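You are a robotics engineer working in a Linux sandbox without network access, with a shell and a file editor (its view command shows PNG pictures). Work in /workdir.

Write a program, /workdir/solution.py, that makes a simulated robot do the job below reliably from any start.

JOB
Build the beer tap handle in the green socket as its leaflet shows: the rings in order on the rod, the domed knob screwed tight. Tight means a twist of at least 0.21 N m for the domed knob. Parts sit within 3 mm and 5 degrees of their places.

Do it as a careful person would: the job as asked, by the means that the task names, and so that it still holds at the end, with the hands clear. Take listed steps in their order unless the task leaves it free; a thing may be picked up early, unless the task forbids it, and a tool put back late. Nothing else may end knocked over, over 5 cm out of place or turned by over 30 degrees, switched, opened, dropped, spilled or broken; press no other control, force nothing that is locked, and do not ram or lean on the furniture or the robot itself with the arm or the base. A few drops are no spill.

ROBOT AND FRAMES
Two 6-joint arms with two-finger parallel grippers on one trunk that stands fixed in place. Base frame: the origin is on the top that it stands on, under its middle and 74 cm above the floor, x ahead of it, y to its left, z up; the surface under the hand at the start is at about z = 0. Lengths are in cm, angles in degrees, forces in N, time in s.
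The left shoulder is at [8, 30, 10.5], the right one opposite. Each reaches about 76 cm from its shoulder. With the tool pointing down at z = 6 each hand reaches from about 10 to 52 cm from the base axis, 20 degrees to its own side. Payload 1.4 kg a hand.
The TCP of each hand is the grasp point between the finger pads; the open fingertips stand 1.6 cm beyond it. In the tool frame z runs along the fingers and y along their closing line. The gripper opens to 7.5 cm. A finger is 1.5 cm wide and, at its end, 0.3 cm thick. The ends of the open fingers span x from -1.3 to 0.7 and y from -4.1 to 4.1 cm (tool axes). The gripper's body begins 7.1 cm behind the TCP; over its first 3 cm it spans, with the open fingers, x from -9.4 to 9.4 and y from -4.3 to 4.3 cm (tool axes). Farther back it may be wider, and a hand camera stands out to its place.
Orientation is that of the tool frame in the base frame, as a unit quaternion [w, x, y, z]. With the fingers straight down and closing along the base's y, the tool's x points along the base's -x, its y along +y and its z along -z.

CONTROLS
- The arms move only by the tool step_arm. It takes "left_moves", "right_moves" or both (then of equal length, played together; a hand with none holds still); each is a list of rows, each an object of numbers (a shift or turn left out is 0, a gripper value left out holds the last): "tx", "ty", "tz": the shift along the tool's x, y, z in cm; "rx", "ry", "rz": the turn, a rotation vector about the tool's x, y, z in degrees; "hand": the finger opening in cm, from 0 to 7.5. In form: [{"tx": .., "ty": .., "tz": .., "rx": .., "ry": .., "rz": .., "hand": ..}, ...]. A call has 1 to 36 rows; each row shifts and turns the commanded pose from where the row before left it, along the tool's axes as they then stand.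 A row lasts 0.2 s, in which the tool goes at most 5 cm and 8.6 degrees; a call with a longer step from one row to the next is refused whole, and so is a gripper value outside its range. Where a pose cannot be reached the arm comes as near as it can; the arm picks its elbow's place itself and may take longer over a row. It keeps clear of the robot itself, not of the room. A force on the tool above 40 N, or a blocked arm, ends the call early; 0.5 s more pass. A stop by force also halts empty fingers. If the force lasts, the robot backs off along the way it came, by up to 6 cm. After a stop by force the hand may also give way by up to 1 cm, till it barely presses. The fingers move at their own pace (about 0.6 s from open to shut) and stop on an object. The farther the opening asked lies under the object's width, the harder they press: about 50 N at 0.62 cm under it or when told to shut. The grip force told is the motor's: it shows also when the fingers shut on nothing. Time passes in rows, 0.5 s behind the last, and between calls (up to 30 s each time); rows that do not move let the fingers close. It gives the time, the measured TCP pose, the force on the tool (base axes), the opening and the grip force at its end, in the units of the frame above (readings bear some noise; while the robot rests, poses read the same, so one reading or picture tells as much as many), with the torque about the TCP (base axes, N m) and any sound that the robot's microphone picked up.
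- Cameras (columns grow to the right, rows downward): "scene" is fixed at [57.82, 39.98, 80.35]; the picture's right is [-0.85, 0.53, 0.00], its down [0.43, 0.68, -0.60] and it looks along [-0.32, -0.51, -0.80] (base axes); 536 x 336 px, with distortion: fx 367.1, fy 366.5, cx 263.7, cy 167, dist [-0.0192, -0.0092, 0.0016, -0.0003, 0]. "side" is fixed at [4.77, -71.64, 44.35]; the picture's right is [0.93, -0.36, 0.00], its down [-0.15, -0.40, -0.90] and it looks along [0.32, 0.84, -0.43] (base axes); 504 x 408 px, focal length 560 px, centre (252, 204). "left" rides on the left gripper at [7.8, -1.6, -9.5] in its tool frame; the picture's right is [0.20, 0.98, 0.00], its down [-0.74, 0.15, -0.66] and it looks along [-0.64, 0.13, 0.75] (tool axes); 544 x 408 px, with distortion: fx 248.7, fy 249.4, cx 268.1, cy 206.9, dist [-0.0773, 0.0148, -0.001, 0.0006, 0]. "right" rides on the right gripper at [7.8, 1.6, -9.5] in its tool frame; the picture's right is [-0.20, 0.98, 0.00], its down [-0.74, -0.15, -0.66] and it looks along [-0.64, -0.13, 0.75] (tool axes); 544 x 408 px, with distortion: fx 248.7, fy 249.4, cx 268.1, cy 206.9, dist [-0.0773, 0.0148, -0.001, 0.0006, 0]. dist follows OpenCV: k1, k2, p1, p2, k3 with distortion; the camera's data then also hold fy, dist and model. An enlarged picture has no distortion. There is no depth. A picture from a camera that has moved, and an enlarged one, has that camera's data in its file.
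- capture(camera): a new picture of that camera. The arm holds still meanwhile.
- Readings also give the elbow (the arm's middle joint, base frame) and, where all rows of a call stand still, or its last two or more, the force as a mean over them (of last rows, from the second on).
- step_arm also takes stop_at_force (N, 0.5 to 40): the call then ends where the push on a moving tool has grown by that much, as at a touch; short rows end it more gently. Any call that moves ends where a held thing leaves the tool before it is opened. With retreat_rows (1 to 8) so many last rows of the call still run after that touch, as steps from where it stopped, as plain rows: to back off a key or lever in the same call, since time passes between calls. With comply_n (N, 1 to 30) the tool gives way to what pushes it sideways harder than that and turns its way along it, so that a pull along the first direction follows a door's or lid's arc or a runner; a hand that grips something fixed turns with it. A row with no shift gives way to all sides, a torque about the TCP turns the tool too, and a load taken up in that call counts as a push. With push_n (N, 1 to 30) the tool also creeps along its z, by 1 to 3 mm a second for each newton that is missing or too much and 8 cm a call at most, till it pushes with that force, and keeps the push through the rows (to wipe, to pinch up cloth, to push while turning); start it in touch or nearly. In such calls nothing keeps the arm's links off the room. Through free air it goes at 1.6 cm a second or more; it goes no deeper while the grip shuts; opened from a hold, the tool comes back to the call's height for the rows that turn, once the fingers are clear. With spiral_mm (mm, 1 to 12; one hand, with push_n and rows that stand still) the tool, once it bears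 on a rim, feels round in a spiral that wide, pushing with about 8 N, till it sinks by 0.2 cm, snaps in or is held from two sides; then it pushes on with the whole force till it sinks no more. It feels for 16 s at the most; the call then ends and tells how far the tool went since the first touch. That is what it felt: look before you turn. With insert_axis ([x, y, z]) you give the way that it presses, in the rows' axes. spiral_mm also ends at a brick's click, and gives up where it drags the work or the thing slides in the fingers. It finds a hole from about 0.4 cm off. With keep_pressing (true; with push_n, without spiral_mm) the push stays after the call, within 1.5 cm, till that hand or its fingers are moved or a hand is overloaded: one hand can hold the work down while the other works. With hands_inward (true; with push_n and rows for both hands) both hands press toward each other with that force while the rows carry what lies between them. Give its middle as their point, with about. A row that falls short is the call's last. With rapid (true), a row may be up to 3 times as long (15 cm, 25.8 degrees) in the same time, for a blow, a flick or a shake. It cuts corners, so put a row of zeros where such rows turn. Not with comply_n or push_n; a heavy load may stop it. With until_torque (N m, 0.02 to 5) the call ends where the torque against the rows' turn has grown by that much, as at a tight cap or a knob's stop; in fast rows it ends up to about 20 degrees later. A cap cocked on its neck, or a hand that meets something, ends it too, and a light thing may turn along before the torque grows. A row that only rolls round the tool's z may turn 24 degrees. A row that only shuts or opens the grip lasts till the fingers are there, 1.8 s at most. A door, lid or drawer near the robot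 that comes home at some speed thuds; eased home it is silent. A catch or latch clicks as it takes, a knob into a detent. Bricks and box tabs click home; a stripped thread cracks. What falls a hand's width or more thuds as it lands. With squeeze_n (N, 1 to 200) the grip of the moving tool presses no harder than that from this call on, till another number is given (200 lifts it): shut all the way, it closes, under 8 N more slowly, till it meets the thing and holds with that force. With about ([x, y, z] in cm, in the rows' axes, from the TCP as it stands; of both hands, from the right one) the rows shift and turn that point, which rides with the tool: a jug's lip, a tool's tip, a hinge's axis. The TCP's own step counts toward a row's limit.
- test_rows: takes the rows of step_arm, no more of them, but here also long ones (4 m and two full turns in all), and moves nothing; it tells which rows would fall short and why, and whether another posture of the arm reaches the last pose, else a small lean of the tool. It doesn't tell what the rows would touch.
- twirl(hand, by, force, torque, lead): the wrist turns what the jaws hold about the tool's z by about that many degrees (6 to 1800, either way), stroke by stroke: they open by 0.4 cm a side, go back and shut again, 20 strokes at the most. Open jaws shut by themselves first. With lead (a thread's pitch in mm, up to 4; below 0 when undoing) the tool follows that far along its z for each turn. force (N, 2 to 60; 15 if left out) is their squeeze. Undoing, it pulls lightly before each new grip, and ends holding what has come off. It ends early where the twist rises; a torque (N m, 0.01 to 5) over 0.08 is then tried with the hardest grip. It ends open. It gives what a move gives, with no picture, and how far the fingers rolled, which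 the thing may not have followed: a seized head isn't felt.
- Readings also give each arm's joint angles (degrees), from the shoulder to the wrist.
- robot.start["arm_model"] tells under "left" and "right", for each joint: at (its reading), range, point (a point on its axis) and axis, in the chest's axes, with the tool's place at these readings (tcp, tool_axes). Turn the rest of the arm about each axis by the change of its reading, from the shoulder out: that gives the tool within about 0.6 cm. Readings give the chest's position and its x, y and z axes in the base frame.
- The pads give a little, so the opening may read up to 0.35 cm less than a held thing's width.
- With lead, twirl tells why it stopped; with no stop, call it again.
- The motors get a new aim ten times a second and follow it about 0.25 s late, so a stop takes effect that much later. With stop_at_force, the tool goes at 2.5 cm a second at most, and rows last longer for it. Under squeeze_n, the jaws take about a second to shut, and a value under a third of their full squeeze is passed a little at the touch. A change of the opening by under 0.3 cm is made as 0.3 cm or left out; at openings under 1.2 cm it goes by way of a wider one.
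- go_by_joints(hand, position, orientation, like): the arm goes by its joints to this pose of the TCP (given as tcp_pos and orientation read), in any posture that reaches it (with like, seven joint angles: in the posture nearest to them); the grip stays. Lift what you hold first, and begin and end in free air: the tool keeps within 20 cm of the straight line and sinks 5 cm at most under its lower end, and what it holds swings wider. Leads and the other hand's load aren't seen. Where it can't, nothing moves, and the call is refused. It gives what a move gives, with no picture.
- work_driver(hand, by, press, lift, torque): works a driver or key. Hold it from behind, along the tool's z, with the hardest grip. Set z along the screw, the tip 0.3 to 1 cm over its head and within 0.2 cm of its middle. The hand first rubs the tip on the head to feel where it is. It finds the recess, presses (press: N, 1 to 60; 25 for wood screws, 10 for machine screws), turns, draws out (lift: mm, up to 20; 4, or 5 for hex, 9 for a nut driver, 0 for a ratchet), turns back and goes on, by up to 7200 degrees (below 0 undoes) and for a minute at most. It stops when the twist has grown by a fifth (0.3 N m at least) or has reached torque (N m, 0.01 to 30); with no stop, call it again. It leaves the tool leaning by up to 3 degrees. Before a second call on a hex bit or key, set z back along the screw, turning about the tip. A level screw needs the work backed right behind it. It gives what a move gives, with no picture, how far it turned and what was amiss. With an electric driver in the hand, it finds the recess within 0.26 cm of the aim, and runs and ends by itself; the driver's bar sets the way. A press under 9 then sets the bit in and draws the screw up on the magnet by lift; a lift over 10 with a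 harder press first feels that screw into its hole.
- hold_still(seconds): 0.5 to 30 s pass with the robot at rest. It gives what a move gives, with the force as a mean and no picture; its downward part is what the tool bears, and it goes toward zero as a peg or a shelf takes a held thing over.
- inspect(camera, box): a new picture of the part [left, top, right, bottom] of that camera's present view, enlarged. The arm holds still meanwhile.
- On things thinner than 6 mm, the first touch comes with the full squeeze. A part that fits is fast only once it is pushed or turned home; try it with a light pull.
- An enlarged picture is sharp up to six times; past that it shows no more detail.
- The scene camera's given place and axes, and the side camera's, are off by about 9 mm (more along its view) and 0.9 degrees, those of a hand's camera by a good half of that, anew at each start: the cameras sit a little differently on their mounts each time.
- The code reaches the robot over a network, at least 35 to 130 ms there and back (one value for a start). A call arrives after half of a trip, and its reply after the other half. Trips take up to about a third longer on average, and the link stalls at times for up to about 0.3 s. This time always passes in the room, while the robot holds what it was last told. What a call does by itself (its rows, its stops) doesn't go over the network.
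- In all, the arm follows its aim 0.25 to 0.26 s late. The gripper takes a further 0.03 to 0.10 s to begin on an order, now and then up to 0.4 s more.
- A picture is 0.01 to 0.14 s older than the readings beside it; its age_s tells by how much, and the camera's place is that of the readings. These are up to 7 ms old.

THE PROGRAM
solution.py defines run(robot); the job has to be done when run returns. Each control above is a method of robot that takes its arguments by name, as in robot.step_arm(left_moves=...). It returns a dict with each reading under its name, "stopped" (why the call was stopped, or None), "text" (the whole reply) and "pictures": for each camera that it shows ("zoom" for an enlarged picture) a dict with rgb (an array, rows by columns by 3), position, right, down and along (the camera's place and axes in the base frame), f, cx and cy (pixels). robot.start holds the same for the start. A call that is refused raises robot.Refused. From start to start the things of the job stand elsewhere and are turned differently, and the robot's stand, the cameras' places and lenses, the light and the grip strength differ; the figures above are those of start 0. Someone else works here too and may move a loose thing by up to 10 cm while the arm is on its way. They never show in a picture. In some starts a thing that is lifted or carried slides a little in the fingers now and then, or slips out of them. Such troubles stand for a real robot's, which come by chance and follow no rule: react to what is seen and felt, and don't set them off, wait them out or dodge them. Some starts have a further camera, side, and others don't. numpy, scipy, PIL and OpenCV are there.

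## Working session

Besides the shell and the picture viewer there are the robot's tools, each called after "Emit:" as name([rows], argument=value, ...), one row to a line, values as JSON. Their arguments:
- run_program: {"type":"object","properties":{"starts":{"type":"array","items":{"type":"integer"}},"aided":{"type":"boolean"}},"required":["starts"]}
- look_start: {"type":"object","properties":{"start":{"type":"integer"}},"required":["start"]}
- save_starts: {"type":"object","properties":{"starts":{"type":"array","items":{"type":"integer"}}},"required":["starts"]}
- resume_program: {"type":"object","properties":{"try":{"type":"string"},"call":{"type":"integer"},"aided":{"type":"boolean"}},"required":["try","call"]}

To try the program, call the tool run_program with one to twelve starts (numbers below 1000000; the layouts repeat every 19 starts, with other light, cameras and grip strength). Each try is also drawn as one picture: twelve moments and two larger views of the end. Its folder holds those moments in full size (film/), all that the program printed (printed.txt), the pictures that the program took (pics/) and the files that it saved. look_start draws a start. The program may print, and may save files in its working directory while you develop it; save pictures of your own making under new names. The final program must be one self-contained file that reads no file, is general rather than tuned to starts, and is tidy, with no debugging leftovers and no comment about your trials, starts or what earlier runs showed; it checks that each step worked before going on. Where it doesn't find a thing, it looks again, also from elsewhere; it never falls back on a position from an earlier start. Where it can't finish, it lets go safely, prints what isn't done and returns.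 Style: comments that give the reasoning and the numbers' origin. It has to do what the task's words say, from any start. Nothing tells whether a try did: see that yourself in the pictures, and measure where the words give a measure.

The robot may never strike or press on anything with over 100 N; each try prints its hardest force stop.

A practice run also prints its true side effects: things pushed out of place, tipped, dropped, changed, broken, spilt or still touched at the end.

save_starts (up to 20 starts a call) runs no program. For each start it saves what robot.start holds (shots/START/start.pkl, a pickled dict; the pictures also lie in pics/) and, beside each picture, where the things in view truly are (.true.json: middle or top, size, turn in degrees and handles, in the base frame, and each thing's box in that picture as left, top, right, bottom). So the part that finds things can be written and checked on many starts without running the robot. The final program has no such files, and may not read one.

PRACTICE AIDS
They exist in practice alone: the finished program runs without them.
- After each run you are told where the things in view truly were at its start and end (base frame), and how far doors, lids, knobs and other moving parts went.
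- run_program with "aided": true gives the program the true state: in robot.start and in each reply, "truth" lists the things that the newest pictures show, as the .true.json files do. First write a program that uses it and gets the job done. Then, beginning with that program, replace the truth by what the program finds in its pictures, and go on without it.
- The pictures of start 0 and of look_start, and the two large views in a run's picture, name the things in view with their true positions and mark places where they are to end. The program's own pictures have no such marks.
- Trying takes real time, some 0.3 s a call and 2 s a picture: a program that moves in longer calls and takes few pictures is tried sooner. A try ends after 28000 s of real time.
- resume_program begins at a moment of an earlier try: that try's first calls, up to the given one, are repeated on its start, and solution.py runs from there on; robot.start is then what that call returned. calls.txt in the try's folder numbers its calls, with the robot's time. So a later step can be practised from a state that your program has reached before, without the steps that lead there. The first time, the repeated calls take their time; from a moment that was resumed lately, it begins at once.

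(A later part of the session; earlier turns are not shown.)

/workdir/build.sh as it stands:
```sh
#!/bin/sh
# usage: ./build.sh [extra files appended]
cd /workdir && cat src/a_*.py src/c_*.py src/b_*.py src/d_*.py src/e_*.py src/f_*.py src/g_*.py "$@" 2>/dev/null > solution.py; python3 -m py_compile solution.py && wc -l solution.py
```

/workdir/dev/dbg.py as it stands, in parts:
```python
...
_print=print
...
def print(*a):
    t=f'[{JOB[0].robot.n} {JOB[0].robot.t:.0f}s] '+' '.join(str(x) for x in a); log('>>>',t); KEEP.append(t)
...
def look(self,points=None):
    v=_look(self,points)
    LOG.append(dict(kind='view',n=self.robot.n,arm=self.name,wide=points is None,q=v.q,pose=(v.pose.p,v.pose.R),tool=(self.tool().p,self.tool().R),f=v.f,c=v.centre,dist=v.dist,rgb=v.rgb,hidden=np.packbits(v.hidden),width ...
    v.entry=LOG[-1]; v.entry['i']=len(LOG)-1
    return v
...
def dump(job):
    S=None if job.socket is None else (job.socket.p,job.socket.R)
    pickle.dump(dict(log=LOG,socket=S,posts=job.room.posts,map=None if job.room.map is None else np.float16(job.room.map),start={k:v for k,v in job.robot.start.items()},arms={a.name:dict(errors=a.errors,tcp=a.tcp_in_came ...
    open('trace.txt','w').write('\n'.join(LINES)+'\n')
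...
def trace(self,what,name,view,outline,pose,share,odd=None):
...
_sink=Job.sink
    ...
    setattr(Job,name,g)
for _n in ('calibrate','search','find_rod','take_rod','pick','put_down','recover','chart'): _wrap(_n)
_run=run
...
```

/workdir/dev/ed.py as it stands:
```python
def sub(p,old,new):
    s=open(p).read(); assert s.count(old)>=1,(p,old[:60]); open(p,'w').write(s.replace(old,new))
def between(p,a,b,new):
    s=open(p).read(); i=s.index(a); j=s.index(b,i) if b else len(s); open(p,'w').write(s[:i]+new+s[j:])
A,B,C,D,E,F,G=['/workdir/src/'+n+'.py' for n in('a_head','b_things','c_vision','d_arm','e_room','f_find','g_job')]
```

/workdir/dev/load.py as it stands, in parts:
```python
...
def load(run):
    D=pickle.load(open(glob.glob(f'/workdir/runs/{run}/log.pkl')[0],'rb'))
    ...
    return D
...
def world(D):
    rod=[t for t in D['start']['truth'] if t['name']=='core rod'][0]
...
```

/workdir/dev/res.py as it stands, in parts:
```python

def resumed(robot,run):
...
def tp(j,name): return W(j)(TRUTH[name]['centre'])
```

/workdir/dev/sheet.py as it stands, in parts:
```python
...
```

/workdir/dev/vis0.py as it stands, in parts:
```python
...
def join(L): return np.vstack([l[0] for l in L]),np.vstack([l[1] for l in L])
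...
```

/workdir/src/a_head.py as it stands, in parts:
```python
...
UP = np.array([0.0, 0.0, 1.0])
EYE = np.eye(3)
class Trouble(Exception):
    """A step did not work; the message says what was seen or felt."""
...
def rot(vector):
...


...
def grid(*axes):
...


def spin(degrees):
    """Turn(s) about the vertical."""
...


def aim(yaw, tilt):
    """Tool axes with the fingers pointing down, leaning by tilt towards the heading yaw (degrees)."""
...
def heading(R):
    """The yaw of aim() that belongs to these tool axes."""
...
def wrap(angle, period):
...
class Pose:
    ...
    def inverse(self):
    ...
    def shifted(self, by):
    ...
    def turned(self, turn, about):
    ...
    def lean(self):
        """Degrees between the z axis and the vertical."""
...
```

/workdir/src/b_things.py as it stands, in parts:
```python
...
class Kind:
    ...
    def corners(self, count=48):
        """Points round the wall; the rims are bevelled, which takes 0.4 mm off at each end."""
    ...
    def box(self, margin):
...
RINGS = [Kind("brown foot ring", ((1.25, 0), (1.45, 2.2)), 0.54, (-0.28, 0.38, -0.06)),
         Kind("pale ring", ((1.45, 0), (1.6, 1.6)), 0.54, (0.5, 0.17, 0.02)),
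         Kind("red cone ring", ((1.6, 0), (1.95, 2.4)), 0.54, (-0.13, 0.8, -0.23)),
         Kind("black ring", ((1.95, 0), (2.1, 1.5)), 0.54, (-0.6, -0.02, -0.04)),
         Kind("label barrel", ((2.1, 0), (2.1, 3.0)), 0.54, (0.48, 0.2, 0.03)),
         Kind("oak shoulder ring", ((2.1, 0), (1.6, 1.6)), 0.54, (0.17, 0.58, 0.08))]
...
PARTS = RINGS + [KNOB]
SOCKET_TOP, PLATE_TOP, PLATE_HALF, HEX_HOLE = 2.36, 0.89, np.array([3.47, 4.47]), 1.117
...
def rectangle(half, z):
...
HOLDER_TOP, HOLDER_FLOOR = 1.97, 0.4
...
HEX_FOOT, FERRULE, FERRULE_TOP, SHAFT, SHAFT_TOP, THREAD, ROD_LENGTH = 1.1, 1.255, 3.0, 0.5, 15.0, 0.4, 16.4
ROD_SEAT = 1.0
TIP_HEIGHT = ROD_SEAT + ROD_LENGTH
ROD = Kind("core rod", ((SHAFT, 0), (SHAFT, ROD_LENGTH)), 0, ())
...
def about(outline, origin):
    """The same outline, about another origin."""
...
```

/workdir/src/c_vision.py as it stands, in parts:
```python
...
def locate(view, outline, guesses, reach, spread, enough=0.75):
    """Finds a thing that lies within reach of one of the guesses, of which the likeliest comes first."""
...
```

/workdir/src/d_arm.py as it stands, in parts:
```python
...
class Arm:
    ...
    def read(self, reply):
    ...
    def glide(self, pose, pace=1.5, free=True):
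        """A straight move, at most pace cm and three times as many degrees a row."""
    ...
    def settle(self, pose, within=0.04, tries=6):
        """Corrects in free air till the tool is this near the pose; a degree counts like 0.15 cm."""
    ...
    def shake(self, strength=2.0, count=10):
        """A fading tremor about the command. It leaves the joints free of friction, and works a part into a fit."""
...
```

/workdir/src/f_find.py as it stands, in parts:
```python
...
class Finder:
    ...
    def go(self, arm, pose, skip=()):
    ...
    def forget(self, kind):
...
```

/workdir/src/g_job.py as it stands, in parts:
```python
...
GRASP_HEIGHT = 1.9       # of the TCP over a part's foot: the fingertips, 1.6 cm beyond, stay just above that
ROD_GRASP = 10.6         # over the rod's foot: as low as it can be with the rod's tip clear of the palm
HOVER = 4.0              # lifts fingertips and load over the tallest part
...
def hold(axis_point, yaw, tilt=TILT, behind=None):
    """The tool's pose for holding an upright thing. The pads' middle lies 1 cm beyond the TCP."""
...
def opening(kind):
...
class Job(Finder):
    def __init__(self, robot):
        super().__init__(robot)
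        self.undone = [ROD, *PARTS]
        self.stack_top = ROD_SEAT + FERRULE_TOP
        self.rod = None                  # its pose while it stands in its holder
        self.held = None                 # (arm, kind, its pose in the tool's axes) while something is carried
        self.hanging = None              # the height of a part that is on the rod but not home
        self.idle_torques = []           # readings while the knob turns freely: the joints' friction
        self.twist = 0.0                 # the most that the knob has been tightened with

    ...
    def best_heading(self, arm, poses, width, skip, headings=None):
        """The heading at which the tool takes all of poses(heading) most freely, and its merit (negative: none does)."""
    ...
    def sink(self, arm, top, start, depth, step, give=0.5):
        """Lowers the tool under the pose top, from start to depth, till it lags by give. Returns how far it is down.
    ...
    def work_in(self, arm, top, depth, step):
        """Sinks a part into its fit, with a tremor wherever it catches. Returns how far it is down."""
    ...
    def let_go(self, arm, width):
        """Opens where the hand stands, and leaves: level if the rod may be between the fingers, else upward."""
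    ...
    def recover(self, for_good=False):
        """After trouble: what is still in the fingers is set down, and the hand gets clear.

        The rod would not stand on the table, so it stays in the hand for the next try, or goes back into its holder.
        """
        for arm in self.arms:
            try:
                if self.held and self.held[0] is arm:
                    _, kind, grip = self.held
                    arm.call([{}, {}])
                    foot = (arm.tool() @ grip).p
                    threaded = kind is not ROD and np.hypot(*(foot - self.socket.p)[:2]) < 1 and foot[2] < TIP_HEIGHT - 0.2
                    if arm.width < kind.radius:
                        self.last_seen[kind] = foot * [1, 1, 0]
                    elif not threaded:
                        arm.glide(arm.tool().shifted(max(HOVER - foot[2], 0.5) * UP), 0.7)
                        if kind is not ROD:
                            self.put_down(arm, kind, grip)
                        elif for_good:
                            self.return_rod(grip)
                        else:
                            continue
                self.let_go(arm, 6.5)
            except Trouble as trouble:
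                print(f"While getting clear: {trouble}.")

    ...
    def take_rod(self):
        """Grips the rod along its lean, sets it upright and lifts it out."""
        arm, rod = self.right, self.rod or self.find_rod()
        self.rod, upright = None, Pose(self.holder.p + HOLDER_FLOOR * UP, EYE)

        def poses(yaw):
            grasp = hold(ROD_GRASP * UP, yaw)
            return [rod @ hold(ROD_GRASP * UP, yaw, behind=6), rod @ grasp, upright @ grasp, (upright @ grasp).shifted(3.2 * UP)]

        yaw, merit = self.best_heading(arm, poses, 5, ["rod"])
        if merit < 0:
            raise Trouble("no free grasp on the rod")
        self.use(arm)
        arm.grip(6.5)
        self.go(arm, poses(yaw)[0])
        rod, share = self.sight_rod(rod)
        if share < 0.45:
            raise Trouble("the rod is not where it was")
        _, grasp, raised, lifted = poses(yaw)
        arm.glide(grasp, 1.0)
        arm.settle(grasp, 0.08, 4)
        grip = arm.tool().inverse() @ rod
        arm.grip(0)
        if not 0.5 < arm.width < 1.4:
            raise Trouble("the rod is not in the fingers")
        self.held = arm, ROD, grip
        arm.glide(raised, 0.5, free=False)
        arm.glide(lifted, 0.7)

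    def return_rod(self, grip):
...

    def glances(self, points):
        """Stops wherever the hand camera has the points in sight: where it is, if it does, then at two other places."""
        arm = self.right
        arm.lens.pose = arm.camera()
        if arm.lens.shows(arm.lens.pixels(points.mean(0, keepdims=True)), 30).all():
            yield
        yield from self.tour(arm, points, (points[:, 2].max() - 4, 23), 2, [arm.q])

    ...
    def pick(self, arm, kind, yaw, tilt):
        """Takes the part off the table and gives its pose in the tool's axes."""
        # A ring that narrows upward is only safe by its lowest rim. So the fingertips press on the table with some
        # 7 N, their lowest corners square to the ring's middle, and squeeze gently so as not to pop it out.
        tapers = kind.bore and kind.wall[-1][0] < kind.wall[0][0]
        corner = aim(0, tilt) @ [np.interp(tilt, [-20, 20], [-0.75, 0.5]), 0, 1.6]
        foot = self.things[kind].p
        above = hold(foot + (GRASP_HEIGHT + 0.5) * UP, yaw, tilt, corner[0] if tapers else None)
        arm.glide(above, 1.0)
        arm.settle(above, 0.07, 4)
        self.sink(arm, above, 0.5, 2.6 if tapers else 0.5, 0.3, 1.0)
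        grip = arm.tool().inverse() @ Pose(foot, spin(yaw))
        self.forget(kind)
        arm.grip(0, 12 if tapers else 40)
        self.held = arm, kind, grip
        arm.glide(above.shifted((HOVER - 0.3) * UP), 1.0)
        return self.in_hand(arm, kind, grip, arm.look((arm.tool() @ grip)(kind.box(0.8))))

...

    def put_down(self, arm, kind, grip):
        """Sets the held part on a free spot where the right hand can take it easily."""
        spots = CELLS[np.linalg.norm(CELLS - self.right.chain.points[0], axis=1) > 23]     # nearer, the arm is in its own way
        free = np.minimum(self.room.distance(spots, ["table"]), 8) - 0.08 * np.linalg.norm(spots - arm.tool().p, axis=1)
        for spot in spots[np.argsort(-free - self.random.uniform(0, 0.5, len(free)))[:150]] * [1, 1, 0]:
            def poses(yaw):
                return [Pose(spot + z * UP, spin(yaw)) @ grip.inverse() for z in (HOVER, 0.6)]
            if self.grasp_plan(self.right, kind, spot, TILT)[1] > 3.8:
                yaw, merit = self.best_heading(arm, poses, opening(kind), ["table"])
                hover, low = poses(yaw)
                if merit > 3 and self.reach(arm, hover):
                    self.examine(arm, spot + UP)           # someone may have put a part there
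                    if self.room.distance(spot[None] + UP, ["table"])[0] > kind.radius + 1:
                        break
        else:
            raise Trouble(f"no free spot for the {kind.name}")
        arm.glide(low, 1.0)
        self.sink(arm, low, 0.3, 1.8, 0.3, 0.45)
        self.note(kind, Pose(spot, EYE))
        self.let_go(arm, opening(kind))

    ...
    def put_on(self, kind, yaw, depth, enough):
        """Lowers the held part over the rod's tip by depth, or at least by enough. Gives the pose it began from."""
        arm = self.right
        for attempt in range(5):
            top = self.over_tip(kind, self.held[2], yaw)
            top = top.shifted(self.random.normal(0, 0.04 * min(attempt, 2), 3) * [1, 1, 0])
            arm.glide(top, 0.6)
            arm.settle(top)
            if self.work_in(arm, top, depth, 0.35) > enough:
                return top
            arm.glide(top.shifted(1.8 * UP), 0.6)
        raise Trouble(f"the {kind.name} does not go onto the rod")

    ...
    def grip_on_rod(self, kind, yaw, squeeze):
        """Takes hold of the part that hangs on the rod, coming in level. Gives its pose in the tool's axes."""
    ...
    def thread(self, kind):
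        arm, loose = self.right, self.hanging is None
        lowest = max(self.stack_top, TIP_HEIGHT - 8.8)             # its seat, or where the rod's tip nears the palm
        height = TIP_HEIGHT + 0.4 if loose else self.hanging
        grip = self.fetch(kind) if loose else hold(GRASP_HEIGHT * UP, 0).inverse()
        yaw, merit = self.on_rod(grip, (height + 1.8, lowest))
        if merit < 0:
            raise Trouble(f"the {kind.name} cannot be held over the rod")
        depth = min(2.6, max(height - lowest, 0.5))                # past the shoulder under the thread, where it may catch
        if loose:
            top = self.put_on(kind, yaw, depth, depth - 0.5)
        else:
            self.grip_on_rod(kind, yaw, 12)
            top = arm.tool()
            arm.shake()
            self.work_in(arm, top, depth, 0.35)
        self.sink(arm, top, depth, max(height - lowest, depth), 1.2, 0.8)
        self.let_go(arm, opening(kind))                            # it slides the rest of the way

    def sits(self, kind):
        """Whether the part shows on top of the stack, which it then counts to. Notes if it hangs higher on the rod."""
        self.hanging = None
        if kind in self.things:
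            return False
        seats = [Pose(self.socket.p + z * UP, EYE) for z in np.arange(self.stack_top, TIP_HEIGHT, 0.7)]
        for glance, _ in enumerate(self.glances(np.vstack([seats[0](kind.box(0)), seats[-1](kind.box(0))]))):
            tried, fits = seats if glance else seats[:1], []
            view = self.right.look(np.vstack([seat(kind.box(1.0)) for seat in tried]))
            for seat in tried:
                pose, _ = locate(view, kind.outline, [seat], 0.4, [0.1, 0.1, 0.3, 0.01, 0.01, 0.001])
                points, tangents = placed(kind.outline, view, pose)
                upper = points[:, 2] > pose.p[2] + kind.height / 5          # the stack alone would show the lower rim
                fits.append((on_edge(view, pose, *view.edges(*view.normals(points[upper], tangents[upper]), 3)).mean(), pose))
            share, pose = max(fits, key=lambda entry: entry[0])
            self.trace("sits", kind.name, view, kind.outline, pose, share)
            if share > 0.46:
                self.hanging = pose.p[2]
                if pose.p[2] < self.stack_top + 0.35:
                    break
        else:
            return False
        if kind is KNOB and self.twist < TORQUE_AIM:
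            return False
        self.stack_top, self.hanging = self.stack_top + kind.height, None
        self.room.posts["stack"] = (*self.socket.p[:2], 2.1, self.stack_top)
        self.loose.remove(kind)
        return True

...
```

```bash
cd /workdir && python3 - <<'E'
exec(open('dev/ed.py').read())
between(G,'''        # A ring that narrows upward is only safe''','''    def put_down(''','''        # A ring that narrows upward is only safe by its lowest rim. So the fingertips press on the table, their
        # lowest corners square to the ring's middle, and squeeze no harder than it takes to drag them shut.
        tapers = kind.bore and kind.wall[-1][0] < kind.wall[0][0]
        corner = aim(0, tilt) @ [np.interp(tilt, [-20, 20], [-0.75, 0.5]), 0, 1.6]
        foot = self.things[kind].p
        above = hold(foot + (GRASP_HEIGHT + 0.5) * UP, yaw, tilt, corner[0] if tapers else None)
        arm.glide(above, 1.0)
        arm.settle(above, 0.07, 4)
        sunk = self.sink(arm, above, 0.5, 1.8 if tapers else 0.5, 0.3, 0.45)
        for lag in (0.7, 0.85, 1.0, 1.15) if tapers else ():
            if arm.force[2] < 10.5:
                arm.glide(above.shifted(-(sunk + lag) * UP), free=False)
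        grip = arm.tool().inverse() @ Pose(foot, spin(yaw))
        self.forget(kind)
        for squeeze in (12, 17, 24) if tapers else (40,):
            if arm.width > 2 * kind.radius + 0.05:
                arm.grip(0, squeeze)
        self.held, self.threaded = (arm, kind, grip), None
        arm.glide(above.shifted((HOVER - 0.3) * UP), 1.0)
        return self.in_hand(arm, kind, grip, arm.look((arm.tool() @ grip)(kind.box(0.8))))

    def in_hand(self, arm, kind, grip, view):
        """The held part's pose in the tool's axes, which was last known to be grip. It may have swung or tipped."""
        view.hidden[:] = 0
        expected = arm.tool() @ grip
        guesses = [expected.turned(rot(arm.tool().R[:, 1] * swing) @ rot(expected.R[:, 0] * tip), expected(0.8 * UP))
                   for tip, swing in np.radians(grid([0, -9, 9], [0, -7, 7, -14, 14, -21, 21]))]
        pose, share = locate(view, kind.outline, guesses, 1.0, [0.2, 0.1, 0.15, 0.03, 0.08, 0.001])
        self.trace("in hand", kind.name, view, kind.outline, pose, share)
        if share < 0.55 or arm.width < 1.4 * kind.radius:
            raise Trouble(f"the {kind.name} is not seen in the fingers")
        grip = arm.tool().inverse() @ pose
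        arm.load, self.held = grip(kind.corners(8)), (arm, kind, grip)
        return grip

''')
sub(G,'''        self.hanging = None              # the height''','''        self.threaded = None             # the part that was last felt to go onto the rod
        self.hanging = None              # the height''')
sub(G,'''            if self.work_in(arm, top, depth, 0.35) > enough:
                return top
''','''            if self.work_in(arm, top, depth, 0.35) > enough:
                self.threaded = kind
                return top
''')
sub(G,'''            if share > 0.46:
                self.hanging''','''            if share > (0.46 if kind is self.threaded else 0.62):       # the leaflet behind has outlines of its own
                self.hanging''')
sub(G,'''                            self.return_rod(grip)
''','''                            self.insert_rod(self.holder, HOLDER_TOP, HOLDER_FLOOR)
''')
sub(G,"(upright @ grasp).shifted(3.2 * UP)]","(upright @ grasp).shifted(6 * UP)]")
between(G,'''        _, grasp, raised, lifted = poses(yaw)''','''    def glances(''','''        _, grasp, raised, _ = poses(yaw)
        arm.glide(grasp, 1.0)
        arm.settle(grasp, 0.08, 4)
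        grip = arm.tool().inverse() @ rod
        arm.grip(0)
        if not 0.5 < arm.width < 1.4:
            raise Trouble("the rod is not in the fingers")
        self.held = arm, ROD, grip
        arm.glide(raised, 0.5, free=False)

    def held_rod(self, margin):
        """Measures the pose of the held rod, which may have slid or swung, from the part of it round its foot."""
        (arm, _, grip), pivot = self.held, ROD_GRASP * UP
        tool = arm.tool()
        expected = tool @ grip @ Pose(pivot, EYE)
        view = arm.look((tool @ grip)(grid([-margin, margin], [-margin, margin], [2 - margin, 5])))
        view.hidden[:] = 0
        guesses = [expected.shifted(-slide * UP).turned(rot(np.radians(swing) * tool.R[:, 1]), tool.p)
                   for swing, slide in grid([0, -6, 6, -12, 12], [*np.arange(0, 6, 0.7), -0.7, -1.4])]
        shank, _ = locate(view, about(shank_outline, pivot), guesses, 1.0, [0.2, 0.15, 0.4, 0.08, 0.05, 0.001], 0.8)
        guesses = [base @ Pose(np.zeros(3), spin(turn)) for base in (expected, shank) for turn in range(-30, 30, 10)]
        pose, share = locate(view, about(foot_outline, pivot), guesses, 1.0, [0.1, 0.1, 0.15, 0.03, 0.03, 0.15], 1)
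        self.trace("foot", "", view, about(foot_outline, pivot), pose, share)
        if share < 0.5 or arm.width < 0.5:
            raise Trouble("the rod's foot is not seen under the hand")
        rod = pose @ Pose(-pivot, EYE)
        self.held = arm, ROD, arm.tool().inverse() @ rod
        arm.load = self.held[2](rectangle(FERRULE, 0))
        return rod

    def raise_rod(self):
        """Goes straight up till the foot is seen to be well clear of holder and socket."""
        arm, clear = self.right, SOCKET_TOP + 3
        for _ in range(4):
            arm.glide(arm.tool().shifted(max(clear + 1 - (arm.tool() @ self.held[2]).p[2], 0) * UP), 0.7)
            if self.held_rod(3.5).p[2] > clear:
                return
        raise Trouble("the rod keeps sliding down in the fingers")

    def over_hole(self, hole, rim, floor):
        """Brings the rod's foot 1.2 cm over the hole, whose dark shows it well, turned so that the hexagons agree."""
        arm, skip = self.right, ["rod", "table", "plate", "boss", "holder", *(kind.name for kind in PARTS)]

        def poses(yaw):                  # at this heading of the tool
            return [Pose(hole.p + z * UP, spin(yaw - offset)) @ grip.inverse() for z in (rim + gap, floor)]

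        for gap in (4.0, 1.2, 1.2, 1.2):
            grip = self.held[2]
            offset = heading(grip.inverse().R)
            yaw, merit = self.best_heading(arm, poses, 5, skip, hole.yaw() + offset + np.arange(-180, 180, 60))
            if merit < 0:
                raise Trouble("no free way to hold the rod over the hole")
            self.go(arm, poses(yaw)[0], skip if gap < 2 else ["rod"])
            arm.settle(poses(yaw)[0], 0.1, 3)
            rod = self.held_rod(2 if gap < 2 else 3.5)
            if np.linalg.norm(rod.p - hole.p - (rim + 1.2) * UP) < 0.6 and abs(wrap(rod.yaw() - hole.yaw(), 60)) < 10:
                return rod
        raise Trouble("the rod does not stay put in the fingers")

    def insert_rod(self, hole, rim, floor):
        arm, depth = self.right, rim + 0.3 - floor
        for attempt in range(5):
            self.raise_rod()
            yaw = self.over_hole(hole, rim, floor).yaw()
            off = self.random.normal(0, min(attempt, 2) / 2, 3)        # in case the picture misleads alike each time
            yaw += 3 * off[2] - wrap(yaw - hole.yaw(), 60)
            top = Pose(hole.p + [0.07 * off[0], 0.07 * off[1], rim + 0.3], spin(yaw)) @ self.held[2].inverse()
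            arm.glide(top, 0.6)
            arm.settle(top)
            if self.work_in(arm, top, depth + 0.6, 0.3) > depth - 0.4:
                self.room.posts["rod"] = (*hole.p[:2], 0.6, TIP_HEIGHT)
                return self.let_go(arm, 6.5)
        raise Trouble("the rod's foot does not enter the hole")

    def set_rod(self, _):
        if not self.held:
            self.take_rod()
        self.insert_rod(self.socket, SOCKET_TOP, ROD_SEAT)

''')
E
sed -i "s/'find_rod','take_rod','pick'/'find_rod','take_rod','raise_rod','pick'/" dev/dbg.py; ./build.sh dev/dbg.py; sed -n '/def recover/,/# -- the rod/p' src/g_job.py; grep -n -B2 -A12 "pick.*oak" runs/028_start89/trace.txt | cut -c1-170 | head -40; grep -n -A12 "pick.*oak" runs/028_start90/trace.txt | cut -c1-170 | head -8
```

```text
1712 solution.py
    def recover(self, for_good=False):
        """After trouble: what is still in the fingers is set down, and the hand gets clear.

        The rod would not stand on the table, so it stays in the hand for the next try, or goes back into its holder.
        """
        for arm in self.arms:
            try:
                if self.held and self.held[0] is arm:
                    _, kind, grip = self.held
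                    arm.call([{}, {}])
                    foot = (arm.tool() @ grip).p
                    threaded = kind is not ROD and np.hypot(*(foot - self.socket.p)[:2]) < 1 and foot[2] < TIP_HEIGHT - 0.2
                    if arm.width < kind.radius:
                        self.last_seen[kind] = foot * [1, 1, 0]
                    elif not threaded:
                        arm.glide(arm.tool().shifted(max(HOVER - foot[2], 0.5) * UP), 0.7)
                        if kind is not ROD:
                            self.put_down(arm, kind, grip)
                        elif for_good:
                            self.insert_rod(self.holder, HOLDER_TOP, HOLDER_FLOOR)
                        else:
                            continue
                self.let_go(arm, 6.5)
            except Trouble as trouble:
                print(f"While getting clear: {trouble}.")

    # -- the rod
106-[316 330s] -- search   12
107-[320 v73 r] recognise oak s 0.78 lean 0.0 yaw -0 odd 2.5 at [ -1.94 -10.49  -0.12] err [-0.05 -0.07 -0.12] t0
108:[320 334s] -- pick right oak shoulder ring 15 25
109-   sink 0.77 of 0.50..2.60 F[-2.   1.3 12.5]
110-[333 v74 r] in hand oak s 0.80 lean 0.2 yaw 15 at [ -2.12 -10.52   4.55] err [-0.03 -0.1  -0.05] t1
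111-[335 v75 r] in hand oak s 0.81 lean 0.3 yaw 36 at [-0.08 -0.08 19.32] err [ 0.01 -0.08  0.02] t1
112-[335 v75 r] tip oak s 1.00 lean 0.1 yaw 37 at [ 0.07 -0.05 17.4 ]
113-   sink 0.61 of 0.00..2.60 F[0.2 1.6 1.1]
114-   sink 1.03 of 0.99..2.60 F[1.9 1.4 5.1]
115-[353 v76 r] in hand oak s 0.44 lean 16.8 yaw 37 at [ 0.3   0.33 20.04] err [-0.01  0.16  0.41] t41
116->>> [353 372s] Trouble with the oak shoulder ring: the oak shoulder ring is not seen in the fingers.
117-[353 372s] -- recover
118-[355 374s] -- put_down right oak shoulder ring 
119-   sink 0.51 of 0.30..1.80 F[1.8 2.7 4.6]
120-[369 390s] -- search   12
121-[373 v78 r] recognise oak s 0.80 lean 0.0 yaw -0 odd 0.7 at [ 0.3  13.6   0.09] err [ 0.05 -0.    0.09] t0
122:[373 392s] -- pick right oak shoulder ring 49 25
123-   sink 0.90 of 0.50..2.60 F[ 0.2 -0.7  5.7]
124-[387 v79 r] in hand oak s 0.80 lean 1.0 yaw 50 at [ 0.21 13.35  3.95] err [-0.05 -0.04  0.05] t2
125-[389 v80 r] in hand oak s 0.81 lean 0.4 yaw 37 at [ 0.07 -0.11 19.55] err [-0.03 -0.1   0.05] t1
126-[389 v80 r] tip oak s 1.00 lean 0.1 yaw 37 at [ 0.06 -0.06 17.4 ]
127-   sink 2.87 of 0.00..2.60 F[1.6 0.8 1.4]
128-   sink 3.05 of 2.60..3.10 F[2.5 1.9 4.4]
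129-[409 v81 r] sits oak s 0.64 lean 0.7 yaw -0 at [-0.22 -0.07 14.71] err [-0.23 -0.07  0.01] t0
130-[409 426s] -- search   12
131-[413 v82 r] recognise domed 0.98 lean 0.0 yaw 0 odd 1.0 at [-10.43  16.38  -0.1 ] err [ 0.14 -0.01 -0.1 ] t0
132-[413 433s] -- pick right domed knob 62 25
133-   sink 0.53 of 0.50..0.50 F[-0.9  0.9  1.9]
134-[418 v83 r] in hand domed 0.72 lean 0.6 yaw 62 at [-10.22  16.3    3.77] err [ 0.05  0.   -0.03] t0
115:[372 434s] -- pick right oak shoulder ring 19 25
116-   sink 0.83 of 0.50..2.60 F[-3.8 -0.9 16.2]
117-[386 v76 r] in hand oak s 0.50 lean 19.0 yaw 19 at [ -1.62 -10.59   5.33] err [0.5  0.16 5.29] t0
118-[388 v77 r] in hand oak s 0.38 lean 8.1 yaw 40 at [ 0.12 -0.29 19.76] err [ 2.09 10.46 19.75] t0
119->>> [388 457s] Trouble with the oak shoulder ring: the oak shoulder ring is not seen in the fingers.
120-[388 457s] -- recover
121-[394 v78 r] sits oak s 0.22 lean 0.1 yaw -0 at [-0.09  0.09 14.4 ] err [ 1.78 10.78 14.4 ] t0
122-[396 v79 r] sits oak s 0.25 lean 0.1 yaw -0 at [-0.14  0.12 14.38] err [ 1.73 10.81 14.38] t0
```

```bash
cd /workdir && python3 - <<'E'
exec(open('dev/ed.py').read())
between(G,'''        if loose:
            top = self.put_on(kind, yaw, depth, depth - 0.5)''','''    def sits(''','''        if loose:
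            top = self.put_on(kind, yaw, depth, 1.0)               # 6 mm of rod in its bore hold it captive
        else:
            self.grip_on_rod(kind, yaw, 12)
            top = arm.tool()
            arm.shake()
            self.work_in(arm, top, depth, 0.35)
        if top.p[2] - arm.tool().p[2] > depth - 0.3:
            self.sink(arm, top, depth, max(height - lowest, depth), 1.2, 0.8)
        self.let_go(arm, opening(kind))                            # it slides the rest of the way

''')
E
./build.sh dev/dbg.py
```

```text
1713 solution.py
```

Emit:
run_program(starts=[79,77,80,91,94,96], aided=true)

```text
start 79: the program ran to its end; ended at 723 s after 558 calls; force stops 0; side effects: none; picture: runs/030_start79/film.png
truly, at the start (base frame, cm): core rod middle [43.6, -28.4, 8.6], turned -72.0 degrees; brown foot ring middle [36.5, 10.4, 1.1], turned 117.0 degrees; pale ring middle [48.1, -27.7, 0.8], turned 58.0 degrees; red cone ring middle [23.7, -15.5, 1.2], turned -166.0 degrees; black ring middle [27.8, -30.9, 0.8], turned -57.0 degrees; label barrel middle [30.5, -20.0, 1.5], turned 6.0 degrees; oak shoulder ring middle [40.3, -40.8, 0.8], turned 4.0 degrees; domed knob middle [47.8, -14.3, 1.6], turned -174.0 degrees; red sleeve middle [34.5, 28.0, 3.8], turned 90.0 degrees; black thumb nut middle [37.5, 41.0, 12.5], turned -90.0 degrees; clamp washer middle [37.5, 41.0, 10.7], turned 90.0 degrees; worn sleeve middle [37.5, 41.0, 6.2], turned 90.0 degrees; wide green sleeve middle [41.5, 19.0, 3.8], turned 90.0 degrees; leaflet middle [61.9, 41.0, 13.3], turned -90.0 degrees; pale slat middle [21.9, -50.6, 2.3], turned 0.0 degrees; leaflet middle [62.9, -6.6, 13.3], turned -89.0 degrees
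truly, at the end (base frame, cm): core rod middle [37.5, -15.0, 9.2], turned -33.0 degrees; brown foot ring middle [37.6, -15.0, 5.1], turned 57.0 degrees; pale ring middle [37.5, -15.0, 7.0], turned 29.0 degrees; red cone ring middle [37.5, -15.0, 9.0], turned 132.0 degrees; black ring middle [37.5, -15.0, 10.9], turned -72.0 degrees; label barrel middle [37.5, -15.0, 13.2], turned -62.0 degrees; oak shoulder ring middle [37.5, -15.0, 15.5], turned -52.0 degrees; domed knob middle [37.5, -15.0, 17.9], turned 139.0 degrees; black thumb nut middle [37.5, 41.0, 12.5], turned -90.0 degrees; clamp washer middle [37.5, 41.0, 10.7], turned 90.0 degrees; worn sleeve middle [37.5, 41.0, 6.2], turned 90.0 degrees; red sleeve middle [34.5, 28.0, 3.8], turned 90.0 degrees; pale slat middle [21.9, -50.6, 2.3], turned 0.0 degrees; pale slat middle [21.9, -54.8, 2.3], turned 0.0 degrees; pale slat middle [21.9, -59.0, 2.3], turned 0.0 degrees; wide green sleeve middle [41.5, 19.0, 3.8], turned 90.0 degrees
[553 716s] The knob is tight: 0.34 N m, where 0.21 are asked.
[557 720s] The tap handle is built. cpu 15

start 77: the program ran to its end; ended at 795 s after 590 calls; force stops 0; side effects: none; picture: runs/030_start77/film.png
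truly, at the start (base frame, cm): core rod middle [42.8, -27.0, 8.6], turned -73.0 degrees; brown foot ring middle [37.0, -30.6, 1.1], turned -145.0 degrees; pale ring middle [28.6, -11.9, 0.8], turned -118.0 degrees; red cone ring middle [45.9, -11.4, 1.2], turned 82.0 degrees; black ring middle [27.8, -22.2, 0.8], turned 97.0 degrees; label barrel middle [40.5, 2.3, 1.5], turned 58.0 degrees; oak shoulder ring middle [27.1, -36.6, 0.8], turned -72.0 degrees; domed knob middle [36.7, 10.0, 1.6], turned -129.0 degrees; red sleeve middle [34.5, 28.0, 3.8], turned 90.0 degrees; black thumb nut middle [37.5, 41.0, 12.5], turned -90.0 degrees; clamp washer middle [37.5, 41.0, 10.7], turned 90.0 degrees; worn sleeve middle [37.5, 41.0, 6.2], turned 90.0 degrees; wide green sleeve middle [41.5, 19.0, 3.8], turned 90.0 degrees; leaflet middle [61.9, 41.0, 13.3], turned -90.0 degrees; leaflet middle [62.4, -16.5, 13.3], turned -92.0 degrees; pale slat middle [21.9, -50.6, 2.3], turned 0.0 degrees
truly, at the end (base frame, cm): core rod middle [37.5, -15.0, 9.2], turned -33.0 degrees; brown foot ring middle [37.5, -15.0, 5.1], turned -144.0 degrees; pale ring middle [37.5, -15.0, 7.0], turned -79.0 degrees; red cone ring middle [37.5, -15.0, 9.0], turned 108.0 degrees; black ring middle [37.5, -15.0, 10.9], turned 72.0 degrees; label barrel middle [37.4, -15.0, 13.2], turned 39.0 degrees; oak shoulder ring middle [37.5, -15.0, 15.5], turned -55.0 degrees; domed knob middle [37.5, -15.0, 17.9], turned -175.0 degrees; black thumb nut middle [37.5, 41.0, 12.5], turned -90.0 degrees; clamp washer middle [37.5, 41.0, 10.7], turned 90.0 degrees; red sleeve middle [34.5, 28.0, 3.8], turned 90.0 degrees; worn sleeve middle [37.5, 41.0, 6.2], turned 90.0 degrees; pale slat middle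 [21.9, -50.6, 2.3], turned 0.0 degrees; pale slat middle [21.9, -54.8, 2.3], turned 0.0 degrees; pale slat middle [21.9, -59.0, 2.3], turned 0.0 degrees; wide green sleeve middle [41.5, 19.0, 3.8], turned 90.0 degrees
[303 333s] Trouble with the oak shoulder ring: the right arm stopped short: stopped in row 5 (right hand): the held thing left the tool; the commanded pose is now the measured one.
[585 787s] The knob is tight: 0.34 N m, where 0.21 are asked.
[589 791s] The tap handle is built. cpu 12

start 80: the program ran to its end; ended at 682 s after 526 calls; force stops 0; side effects: none; picture: runs/030_start80/film.png
truly, at the start (base frame, cm): core rod middle [33.0, -22.0, 8.6], turned -70.0 degrees; brown foot ring middle [17.2, -3.1, 1.1], turned 104.0 degrees; pale ring middle [19.0, -9.9, 0.8], turned -135.0 degrees; red cone ring middle [22.3, 4.7, 1.2], turned 149.0 degrees; black ring middle [32.7, 3.7, 0.8], turned -31.0 degrees; label barrel middle [36.1, -14.0, 1.5], turned 113.0 degrees; oak shoulder ring middle [27.2, -28.9, 0.8], turned -64.0 degrees; domed knob middle [19.0, 14.4, 1.6], turned -26.0 degrees; wide green sleeve middle [31.5, 24.0, 3.8], turned 90.0 degrees; red sleeve middle [24.5, 33.0, 3.8], turned 90.0 degrees; leaflet middle [51.9, 46.0, 13.3], turned -90.0 degrees; worn sleeve middle [27.5, 46.0, 6.2], turned 90.0 degrees; leaflet middle [52.1, -11.0, 13.3], turned -89.0 degrees; pale slat middle [11.9, -45.6, 2.3], turned 0.0 degrees; pale slat middle [11.9, -49.8, 2.3], turned 0.0 degrees; leaflet middle [46.4, -65.2, 13.3], turned -90.0 degrees
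truly, at the end (base frame, cm): core rod middle [27.5, -10.0, 9.2], turned -33.0 degrees; brown foot ring middle [27.4, -10.0, 5.1], turned 77.0 degrees; pale ring middle [27.5, -10.0, 7.0], turned -93.0 degrees; red cone ring middle [27.5, -10.0, 9.0], turned 123.0 degrees; black ring middle [27.5, -10.0, 10.9], turned -43.0 degrees; label barrel middle [27.5, -10.0, 13.2], turned -160.0 degrees; oak shoulder ring middle [27.5, -10.0, 15.5], turned -69.0 degrees; domed knob middle [27.5, -10.0, 17.9], turned -67.0 degrees; red sleeve middle [24.5, 33.0, 3.8], turned 90.0 degrees; wide green sleeve middle [31.5, 24.0, 3.8], turned 90.0 degrees; pale slat middle [11.9, -45.6, 2.3], turned 0.0 degrees; pale slat middle [11.9, -49.8, 2.3], turned 0.0 degrees; handle peg middle [29.0, -58.3, 3.2], turned -90.0 degrees; pale slat middle [11.9, -54.0, 2.3], turned 0.0 degrees; leaflet middle [51.9, 46.0, 13.3], turned -90.0 degrees; pale slat middle [11.9, -58.2, 2.3], turned 0.0 degrees
[521 675s] The knob is tight: 0.49 N m, where 0.21 are asked.
[525 678s] The tap handle is built. cpu 13

start 91: the program ran to its end; ended at 787 s after 611 calls; force stops 0; side effects: none; picture: runs/030_start91/film.png
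truly, at the start (base frame, cm): core rod middle [43.2, -32.3, 8.6], turned -72.0 degrees; brown foot ring middle [32.1, -4.8, 1.1], turned 115.0 degrees; pale ring middle [48.1, -25.3, 0.8], turned -103.0 degrees; red cone ring middle [40.2, 0.8, 1.2], turned 52.0 degrees; black ring middle [44.4, -9.0, 0.8], turned 143.0 degrees; label barrel middle [22.3, -26.1, 1.5], turned 43.0 degrees; oak shoulder ring middle [27.7, -38.0, 0.8], turned -174.0 degrees; domed knob middle [48.4, 10.1, 1.6], turned -78.0 degrees; black thumb nut middle [37.5, 36.0, 12.5], turned -90.0 degrees; clamp washer middle [37.5, 36.0, 10.7], turned 90.0 degrees; worn sleeve middle [37.5, 36.0, 6.2], turned 90.0 degrees; red sleeve middle [34.5, 23.0, 3.8], turned 90.0 degrees; wide green sleeve middle [41.5, 14.0, 3.8], turned 90.0 degrees; leaflet middle [61.9, 36.0, 13.3], turned -90.0 degrees; leaflet middle [62.1, -21.3, 13.3], turned -88.0 degrees; pale slat middle [21.9, -55.6, 2.3], turned 0.0 degrees
truly, at the end (base frame, cm): core rod middle [37.5, -20.0, 9.2], turned -32.0 degrees; brown foot ring middle [37.5, -20.0, 5.1], turned 86.0 degrees; pale ring middle [37.5, -20.0, 7.0], turned -103.0 degrees; red cone ring middle [37.5, -20.0, 9.0], turned 24.0 degrees; black ring middle [37.5, -20.0, 10.9], turned 127.0 degrees; label barrel middle [37.5, -20.0, 13.2], turned 80.0 degrees; oak shoulder ring middle [37.5, -20.0, 15.5], turned -161.0 degrees; domed knob middle [37.5, -20.0, 17.9], turned -122.0 degrees; black thumb nut middle [37.5, 36.0, 12.5], turned -90.0 degrees; clamp washer middle [37.5, 36.0, 10.7], turned 90.0 degrees; worn sleeve middle [37.5, 36.0, 6.2], turned 90.0 degrees; red sleeve middle [34.5, 23.0, 3.8], turned 90.0 degrees; leaflet middle [62.1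, -21.3, 13.3], turned -88.0 degrees; wide green sleeve middle [41.5, 14.0, 3.8], turned 90.0 degrees; leaflet middle [61.9, 36.0, 13.3], turned -90.0 degrees; pale slat middle [21.9, -55.6, 2.3], turned 0.0 degrees
[607 783s] The knob is tight: 0.35 N m, where 0.21 are asked.
[611 787s] The tap handle is built.
[611 787s] While parking: the right arm finds no free way. cpu 18

start 94: the program ran to its end; ended at 714 s after 539 calls; force stops 0; side effects: none; picture: runs/030_start94/film.png
truly, at the start (base frame, cm): core rod middle [38.0, -22.0, 8.6], turned -70.0 degrees; brown foot ring middle [31.8, -0.3, 1.1], turned 149.0 degrees; pale ring middle [29.6, -32.4, 0.8], turned -123.0 degrees; red cone ring middle [21.8, -14.1, 1.2], turned -144.0 degrees; black ring middle [37.9, -35.6, 0.8], turned 172.0 degrees; label barrel middle [31.2, 7.0, 1.5], turned 79.0 degrees; oak shoulder ring middle [30.4, -22.8, 0.8], turned 10.0 degrees; domed knob middle [40.9, -13.6, 1.6], turned 40.0 degrees; wide green sleeve middle [36.5, 24.0, 3.8], turned 90.0 degrees; red sleeve middle [29.5, 33.0, 3.8], turned 90.0 degrees; worn sleeve middle [32.5, 46.0, 6.2], turned 90.0 degrees; leaflet middle [55.1, -17.5, 13.3], turned -89.0 degrees; leaflet middle [56.9, 46.0, 13.3], turned -90.0 degrees; pale slat middle [16.9, -45.5, 2.3], turned 0.0 degrees; handle peg middle [34.0, -58.3, 3.2], turned -90.0 degrees; pale slat middle [16.9, -49.8, 2.3], turned 0.0 degrees
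truly, at the end (base frame, cm): core rod middle [32.5, -10.0, 9.2], turned -33.0 degrees; brown foot ring middle [32.5, -10.0, 5.1], turned 124.0 degrees; pale ring middle [32.5, -10.0, 7.0], turned -84.0 degrees; red cone ring middle [32.5, -10.0, 9.0], turned -136.0 degrees; black ring middle [32.5, -10.0, 10.9], turned -145.0 degrees; label barrel middle [32.6, -10.0, 13.2], turned 57.0 degrees; oak shoulder ring middle [32.5, -10.0, 15.5], turned 22.0 degrees; domed knob middle [32.5, -10.0, 17.9], turned 36.0 degrees; red sleeve middle [29.5, 33.0, 3.8], turned 90.0 degrees; worn sleeve middle [32.5, 46.0, 6.2], turned 90.0 degrees; pale slat middle [16.9, -45.5, 2.3], turned 0.0 degrees; pale slat middle [16.9, -49.8, 2.3], turned 0.0 degrees; wide green sleeve middle [36.5, 24.0, 3.8], turned 90.0 degrees; pale slat middle [16.9, -54.0, 2.3], turned 0.0 degrees; handle peg middle [34.0, -58.3, 3.2], turned -90.0 degrees; pale slat middle [16.9, -58.2, 2.3], turned 0.0 degrees
[534 707s] The knob is tight: 0.36 N m, where 0.21 are asked.
[538 711s] The tap handle is built. cpu 11

start 96: the program ran to its end; ended at 759 s after 607 calls; force stops 0; side effects: none; picture: runs/030_start96/film.png
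truly, at the start (base frame, cm): core rod middle [43.0, -26.9, 8.6], turned -74.0 degrees; brown foot ring middle [37.0, -30.6, 1.1], turned -145.0 degrees; pale ring middle [28.6, -11.9, 0.8], turned -118.0 degrees; red cone ring middle [45.9, -11.4, 1.2], turned 82.0 degrees; black ring middle [27.8, -22.2, 0.8], turned 97.0 degrees; label barrel middle [40.5, 2.3, 1.5], turned 58.0 degrees; oak shoulder ring middle [27.1, -36.6, 0.8], turned -72.0 degrees; domed knob middle [36.7, 10.0, 1.6], turned -129.0 degrees; red sleeve middle [34.5, 28.0, 3.8], turned 90.0 degrees; black thumb nut middle [37.5, 41.0, 12.5], turned -90.0 degrees; clamp washer middle [37.5, 41.0, 10.7], turned 90.0 degrees; worn sleeve middle [37.5, 41.0, 6.2], turned 90.0 degrees; wide green sleeve middle [41.5, 19.0, 3.8], turned 90.0 degrees; leaflet middle [61.9, 41.0, 13.3], turned -90.0 degrees; leaflet middle [62.4, -16.5, 13.3], turned -92.0 degrees; pale slat middle [21.9, -50.6, 2.3], turned 0.0 degrees
truly, at the end (base frame, cm): core rod middle [37.5, -15.0, 9.2], turned -33.0 degrees; brown foot ring middle [37.4, -15.1, 5.1], turned 132.0 degrees; pale ring middle [37.4, -15.1, 7.0], turned -168.0 degrees; red cone ring middle [37.5, -15.0, 9.0], turned 27.0 degrees; black ring middle [37.5, -15.0, 10.9], turned 38.0 degrees; label barrel middle [37.5, -15.1, 13.2], turned -53.0 degrees; oak shoulder ring middle [37.5, -15.0, 15.5], turned -137.0 degrees; domed knob middle [37.5, -15.0, 17.9], turned 104.0 degrees; black thumb nut middle [37.5, 41.0, 12.5], turned -90.0 degrees; clamp washer middle [37.5, 41.0, 10.7], turned 90.0 degrees; worn sleeve middle [37.5, 41.0, 6.2], turned 90.0 degrees; red sleeve middle [34.5, 28.0, 3.8], turned 90.0 degrees; pale slat middle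 [21.9, -50.6, 2.3], turned 0.0 degrees; pale slat middle [21.9, -54.8, 2.3], turned 0.0 degrees; pale slat middle [21.9, -59.0, 2.3], turned 0.0 degrees; wide green sleeve middle [41.5, 19.0, 3.8], turned 90.0 degrees
[338 337s] Trouble with the oak shoulder ring: the right arm stopped short: stopped in row 5 (right hand): the held thing left the tool; the commanded pose is now the measured one.
[602 752s] The knob is tight: 0.40 N m, where 0.21 are asked.
[606 756s] The tap handle is built. cpu 14
```

```bash
cd /workdir; cp -r src dev/src_030; grep -E "foot|raise_rod" runs/030_start79/trace.txt | grep -v brown | cut -c1-150; for s in 77 96; do grep -A3 "pick.*oak" runs/030_start$s/trace.txt | cut -c1-150; done; grep -h " foot " runs/030_*/trace.txt | awk '{printf "%s ",$5}'; echo; grep -h -B1 "sink" runs/030_*/trace.txt | grep -E "\.\.2\.60" | awk '{printf "%s ",$2}'
```

```text
[92 102s] -- raise_rod
[94 v52 r] foot  0.70 lean 2.4 yaw -43 at [  5.59 -12.19  16.33] err [ 0.85 -0.01 -0.07] t3 yawerr 1.0
[96 v53 r] foot  0.70 lean 0.3 yaw -4 at [-0.09 -0.08 16.89] err [ 0.62  0.49 -0.11] t4 yawerr -0.1
[101 v54 r] foot  0.68 lean 0.3 yaw -2 at [-0.18 -0.15 14.33] err [0.54 0.34 0.13] t5 yawerr -0.4
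[292 320s] -- pick right oak shoulder ring 15 25
   sink 0.82 of 0.50..1.80 F[-2.3  0.6  9.4]
STOP 303 stopped in row 5 (right hand): the held thing left the tool; the commanded pose is now the measured one
>>> [303 333s] Trouble with the oak shoulder ring: the right arm stopped short: stopped in row 5 (right hand): the held thing left the tool; the comma
--
[325 362s] -- pick right oak shoulder ring 16 25
   sink 0.82 of 0.50..1.80 F[-2.   0.3  9.4]
[336 v82 r] in hand oak s 0.83 lean 0.6 yaw 16 at [-10.27 -21.45   4.58] err [ 0.02  0.15 -0.02] t0
[338 v83 r] in hand oak s 0.81 lean 0.2 yaw 29 at [ 0.06 -0.13 19.66] err [-0.04  0.07 -0.04] t1
[329 326s] -- pick right oak shoulder ring 15 25
   sink 0.74 of 0.50..1.80 F[-4.2  0.   9.5]
STOP 338 stopped in row 5 (right hand): the held thing left the tool; the commanded pose is now the measured one
>>> [338 337s] Trouble with the oak shoulder ring: the right arm stopped short: stopped in row 5 (right hand): the held thing left the tool; the comma
--
[359 362s] -- pick right oak shoulder ring -34 25
   sink 0.71 of 0.50..1.80 F[-1.4  1.1 12. ]
[367 v99 r] in hand oak s 0.80 lean 0.5 yaw -34 at [-10.02 -21.39   4.27] err [-0.07  0.09  0.07] t0
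[369 v100 r] in hand oak s 0.83 lean 0.1 yaw 30 at [ 0.11  0.08 19.3 ] err [-0.1   0.07  0.  ] t1
0.90 0.93 0.95 right 0.70 0.70 0.68 right 0.85 0.93 0.90 right 0.66 0.70 0.74 right 0.80 0.90 0.93 right 0.96 0.80 0.93 right 
2.59 1.75 2.55 2.55 2.63 2.47 1.61 0.27 1.67 2.53 2.71 2.66 0.27 2.59 1.64 2.51 2.74 2.67 2.77 2.59 2.55 2.63 1.71 2.67 2.48 2.59 2.54 2.43 2.53 2.53 2.55 2.71 2.53 2.64 1.58 2.60 2.53 2.43 2.48 2.61 
```

```bash
cd /workdir && python3 - <<'E'
exec(open('/workdir/dev/load.py').read())
for r in ('030_start79','030_start77'):
    D=load(r); Wd=world(D)
    for v in D['views']:
        e=v.e
        if e['note'].startswith('foot'):
            t=e['truth']['core rod']; T=Pose(*e['tool']); p=Pose(*e['fits'][0][3]); print(r,T.inverse()(Wd(t['centre'])),t['tilt'],e['width'],'est',T.inverse()(p(-2.4*UP)),'foot est',T.inverse()(p(-10.6*UP)), 'tooltilt %.1f'%(180-T.lean()))
E
cat > dev/exp13.py <<'E'
def run(robot):
    job,D=resumed(robot,'030_start77'); a=job.right; k=RINGS[5]; out={}; rng=np.random.default_rng(1)
    try:
        a.grip(5.8); a.glide(a.tool().shifted(3*UP)); a.look(); home=tp(job,k.name)*[1,1,0]; yaw=15
        for i in range(8):
          err=rng.normal(0,.1,3)*[1,1,0]
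          for F,sq,beh,w in[(10.5,12,.22,5.8),(13,12,.22,5.8),(10.5,12,.05,5.8),(10.5,12,.22,4.9),(10.5,8,.15,4.9),(10.5,20,.15,4.9)]:
            a.look(a.tool().p+grid([-2.5,2.5],[-2.5,2.5],[-5,1])); foot=tp(job,k.name)*[1,1,0]+err
            above=hold(foot+2.4*UP,yaw,25,beh); a.glide(above,1); a.settle(above,.07,4); a.grip(w)
            s=_sink(job,a,above,.5,1.8,.3,.45); txt=''
            for lag in (.7,.85,1,1.15):
                if a.force[2]<F: a.glide(above.shifted(-(s+lag)*UP),free=False)
            txt=f'F{a.force[2]:.0f},'
            def rel():
                a.look(a.tool().p+grid([-2.5,2.5],[-2.5,2.5],[-2,1])); t=TRUTH[k.name]; T=a.tool(); r=((tp(job,k.name)-T.p)@spin(yaw))
                return f'w{a.width:.2f},{r[0]:.1f},'
            try:
                for n,q in enumerate((sq,sq*1.4,sq*2)):
                    if a.width>4.25: a.grip(0,q); txt+='g'
                txt+=rel(); a.glide(above.shifted(1*UP),1); rel(); txt+=f't{TRUTH[k.name]["tilt"]}' if a.width>3 else 'EMPTY'
                back=above.shifted((home-foot)*[1,1,0]); a.glide(back.shifted(-.3*UP),.6); _sink(job,a,back,.5,1.3,.3,.3)
            except Trouble as e: txt+=f'LOST'
            out.setdefault((F,sq,beh,w),[]).append(txt); a.glide(a.tool(),free=False); a.grip(5.8); a.glide(a.tool().shifted(2*UP))
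    except Exception: _print(traceback.format_exc()[-600:])
    finally:
        dump(job)
        for k,v in out.items(): _print(k,' | '.join(v))
E
./build.sh dev/dbg.py dev/res.py dev/exp13.py
```

```text
030_start79 [ 1.55 -0.08  1.93] 3 0.89 est [ 0.81 -0.06  2.35] foot est [ 4.56 -0.    9.65] tooltilt 25.0
030_start79 [ 1.47 -0.07  1.98] 4 0.89 est [ 0.81 -0.08  2.44] foot est [ 4.54 -0.03  9.74] tooltilt 26.8
030_start79 [1.48 0.04 1.98] 5 0.89 est [ 0.86 -0.06  2.16] foot est [ 4.56 -0.01  9.47] tooltilt 27.1
030_start77 [ 0.69 -0.02  2.22] 0 0.9 est [0.73 0.01 2.32] foot est [3.93 0.04 9.87] tooltilt 23.8
030_start77 [ 0.76 -0.06  2.23] 1 0.9 est [0.74 0.   2.34] foot est [3.93 0.05 9.9 ] tooltilt 22.9
030_start77 [ 0.69 -0.13  2.14] 1 0.9 est [0.74 0.01 2.35] foot est [3.93 0.04 9.91] tooltilt 23.1
1753 solution.py
```

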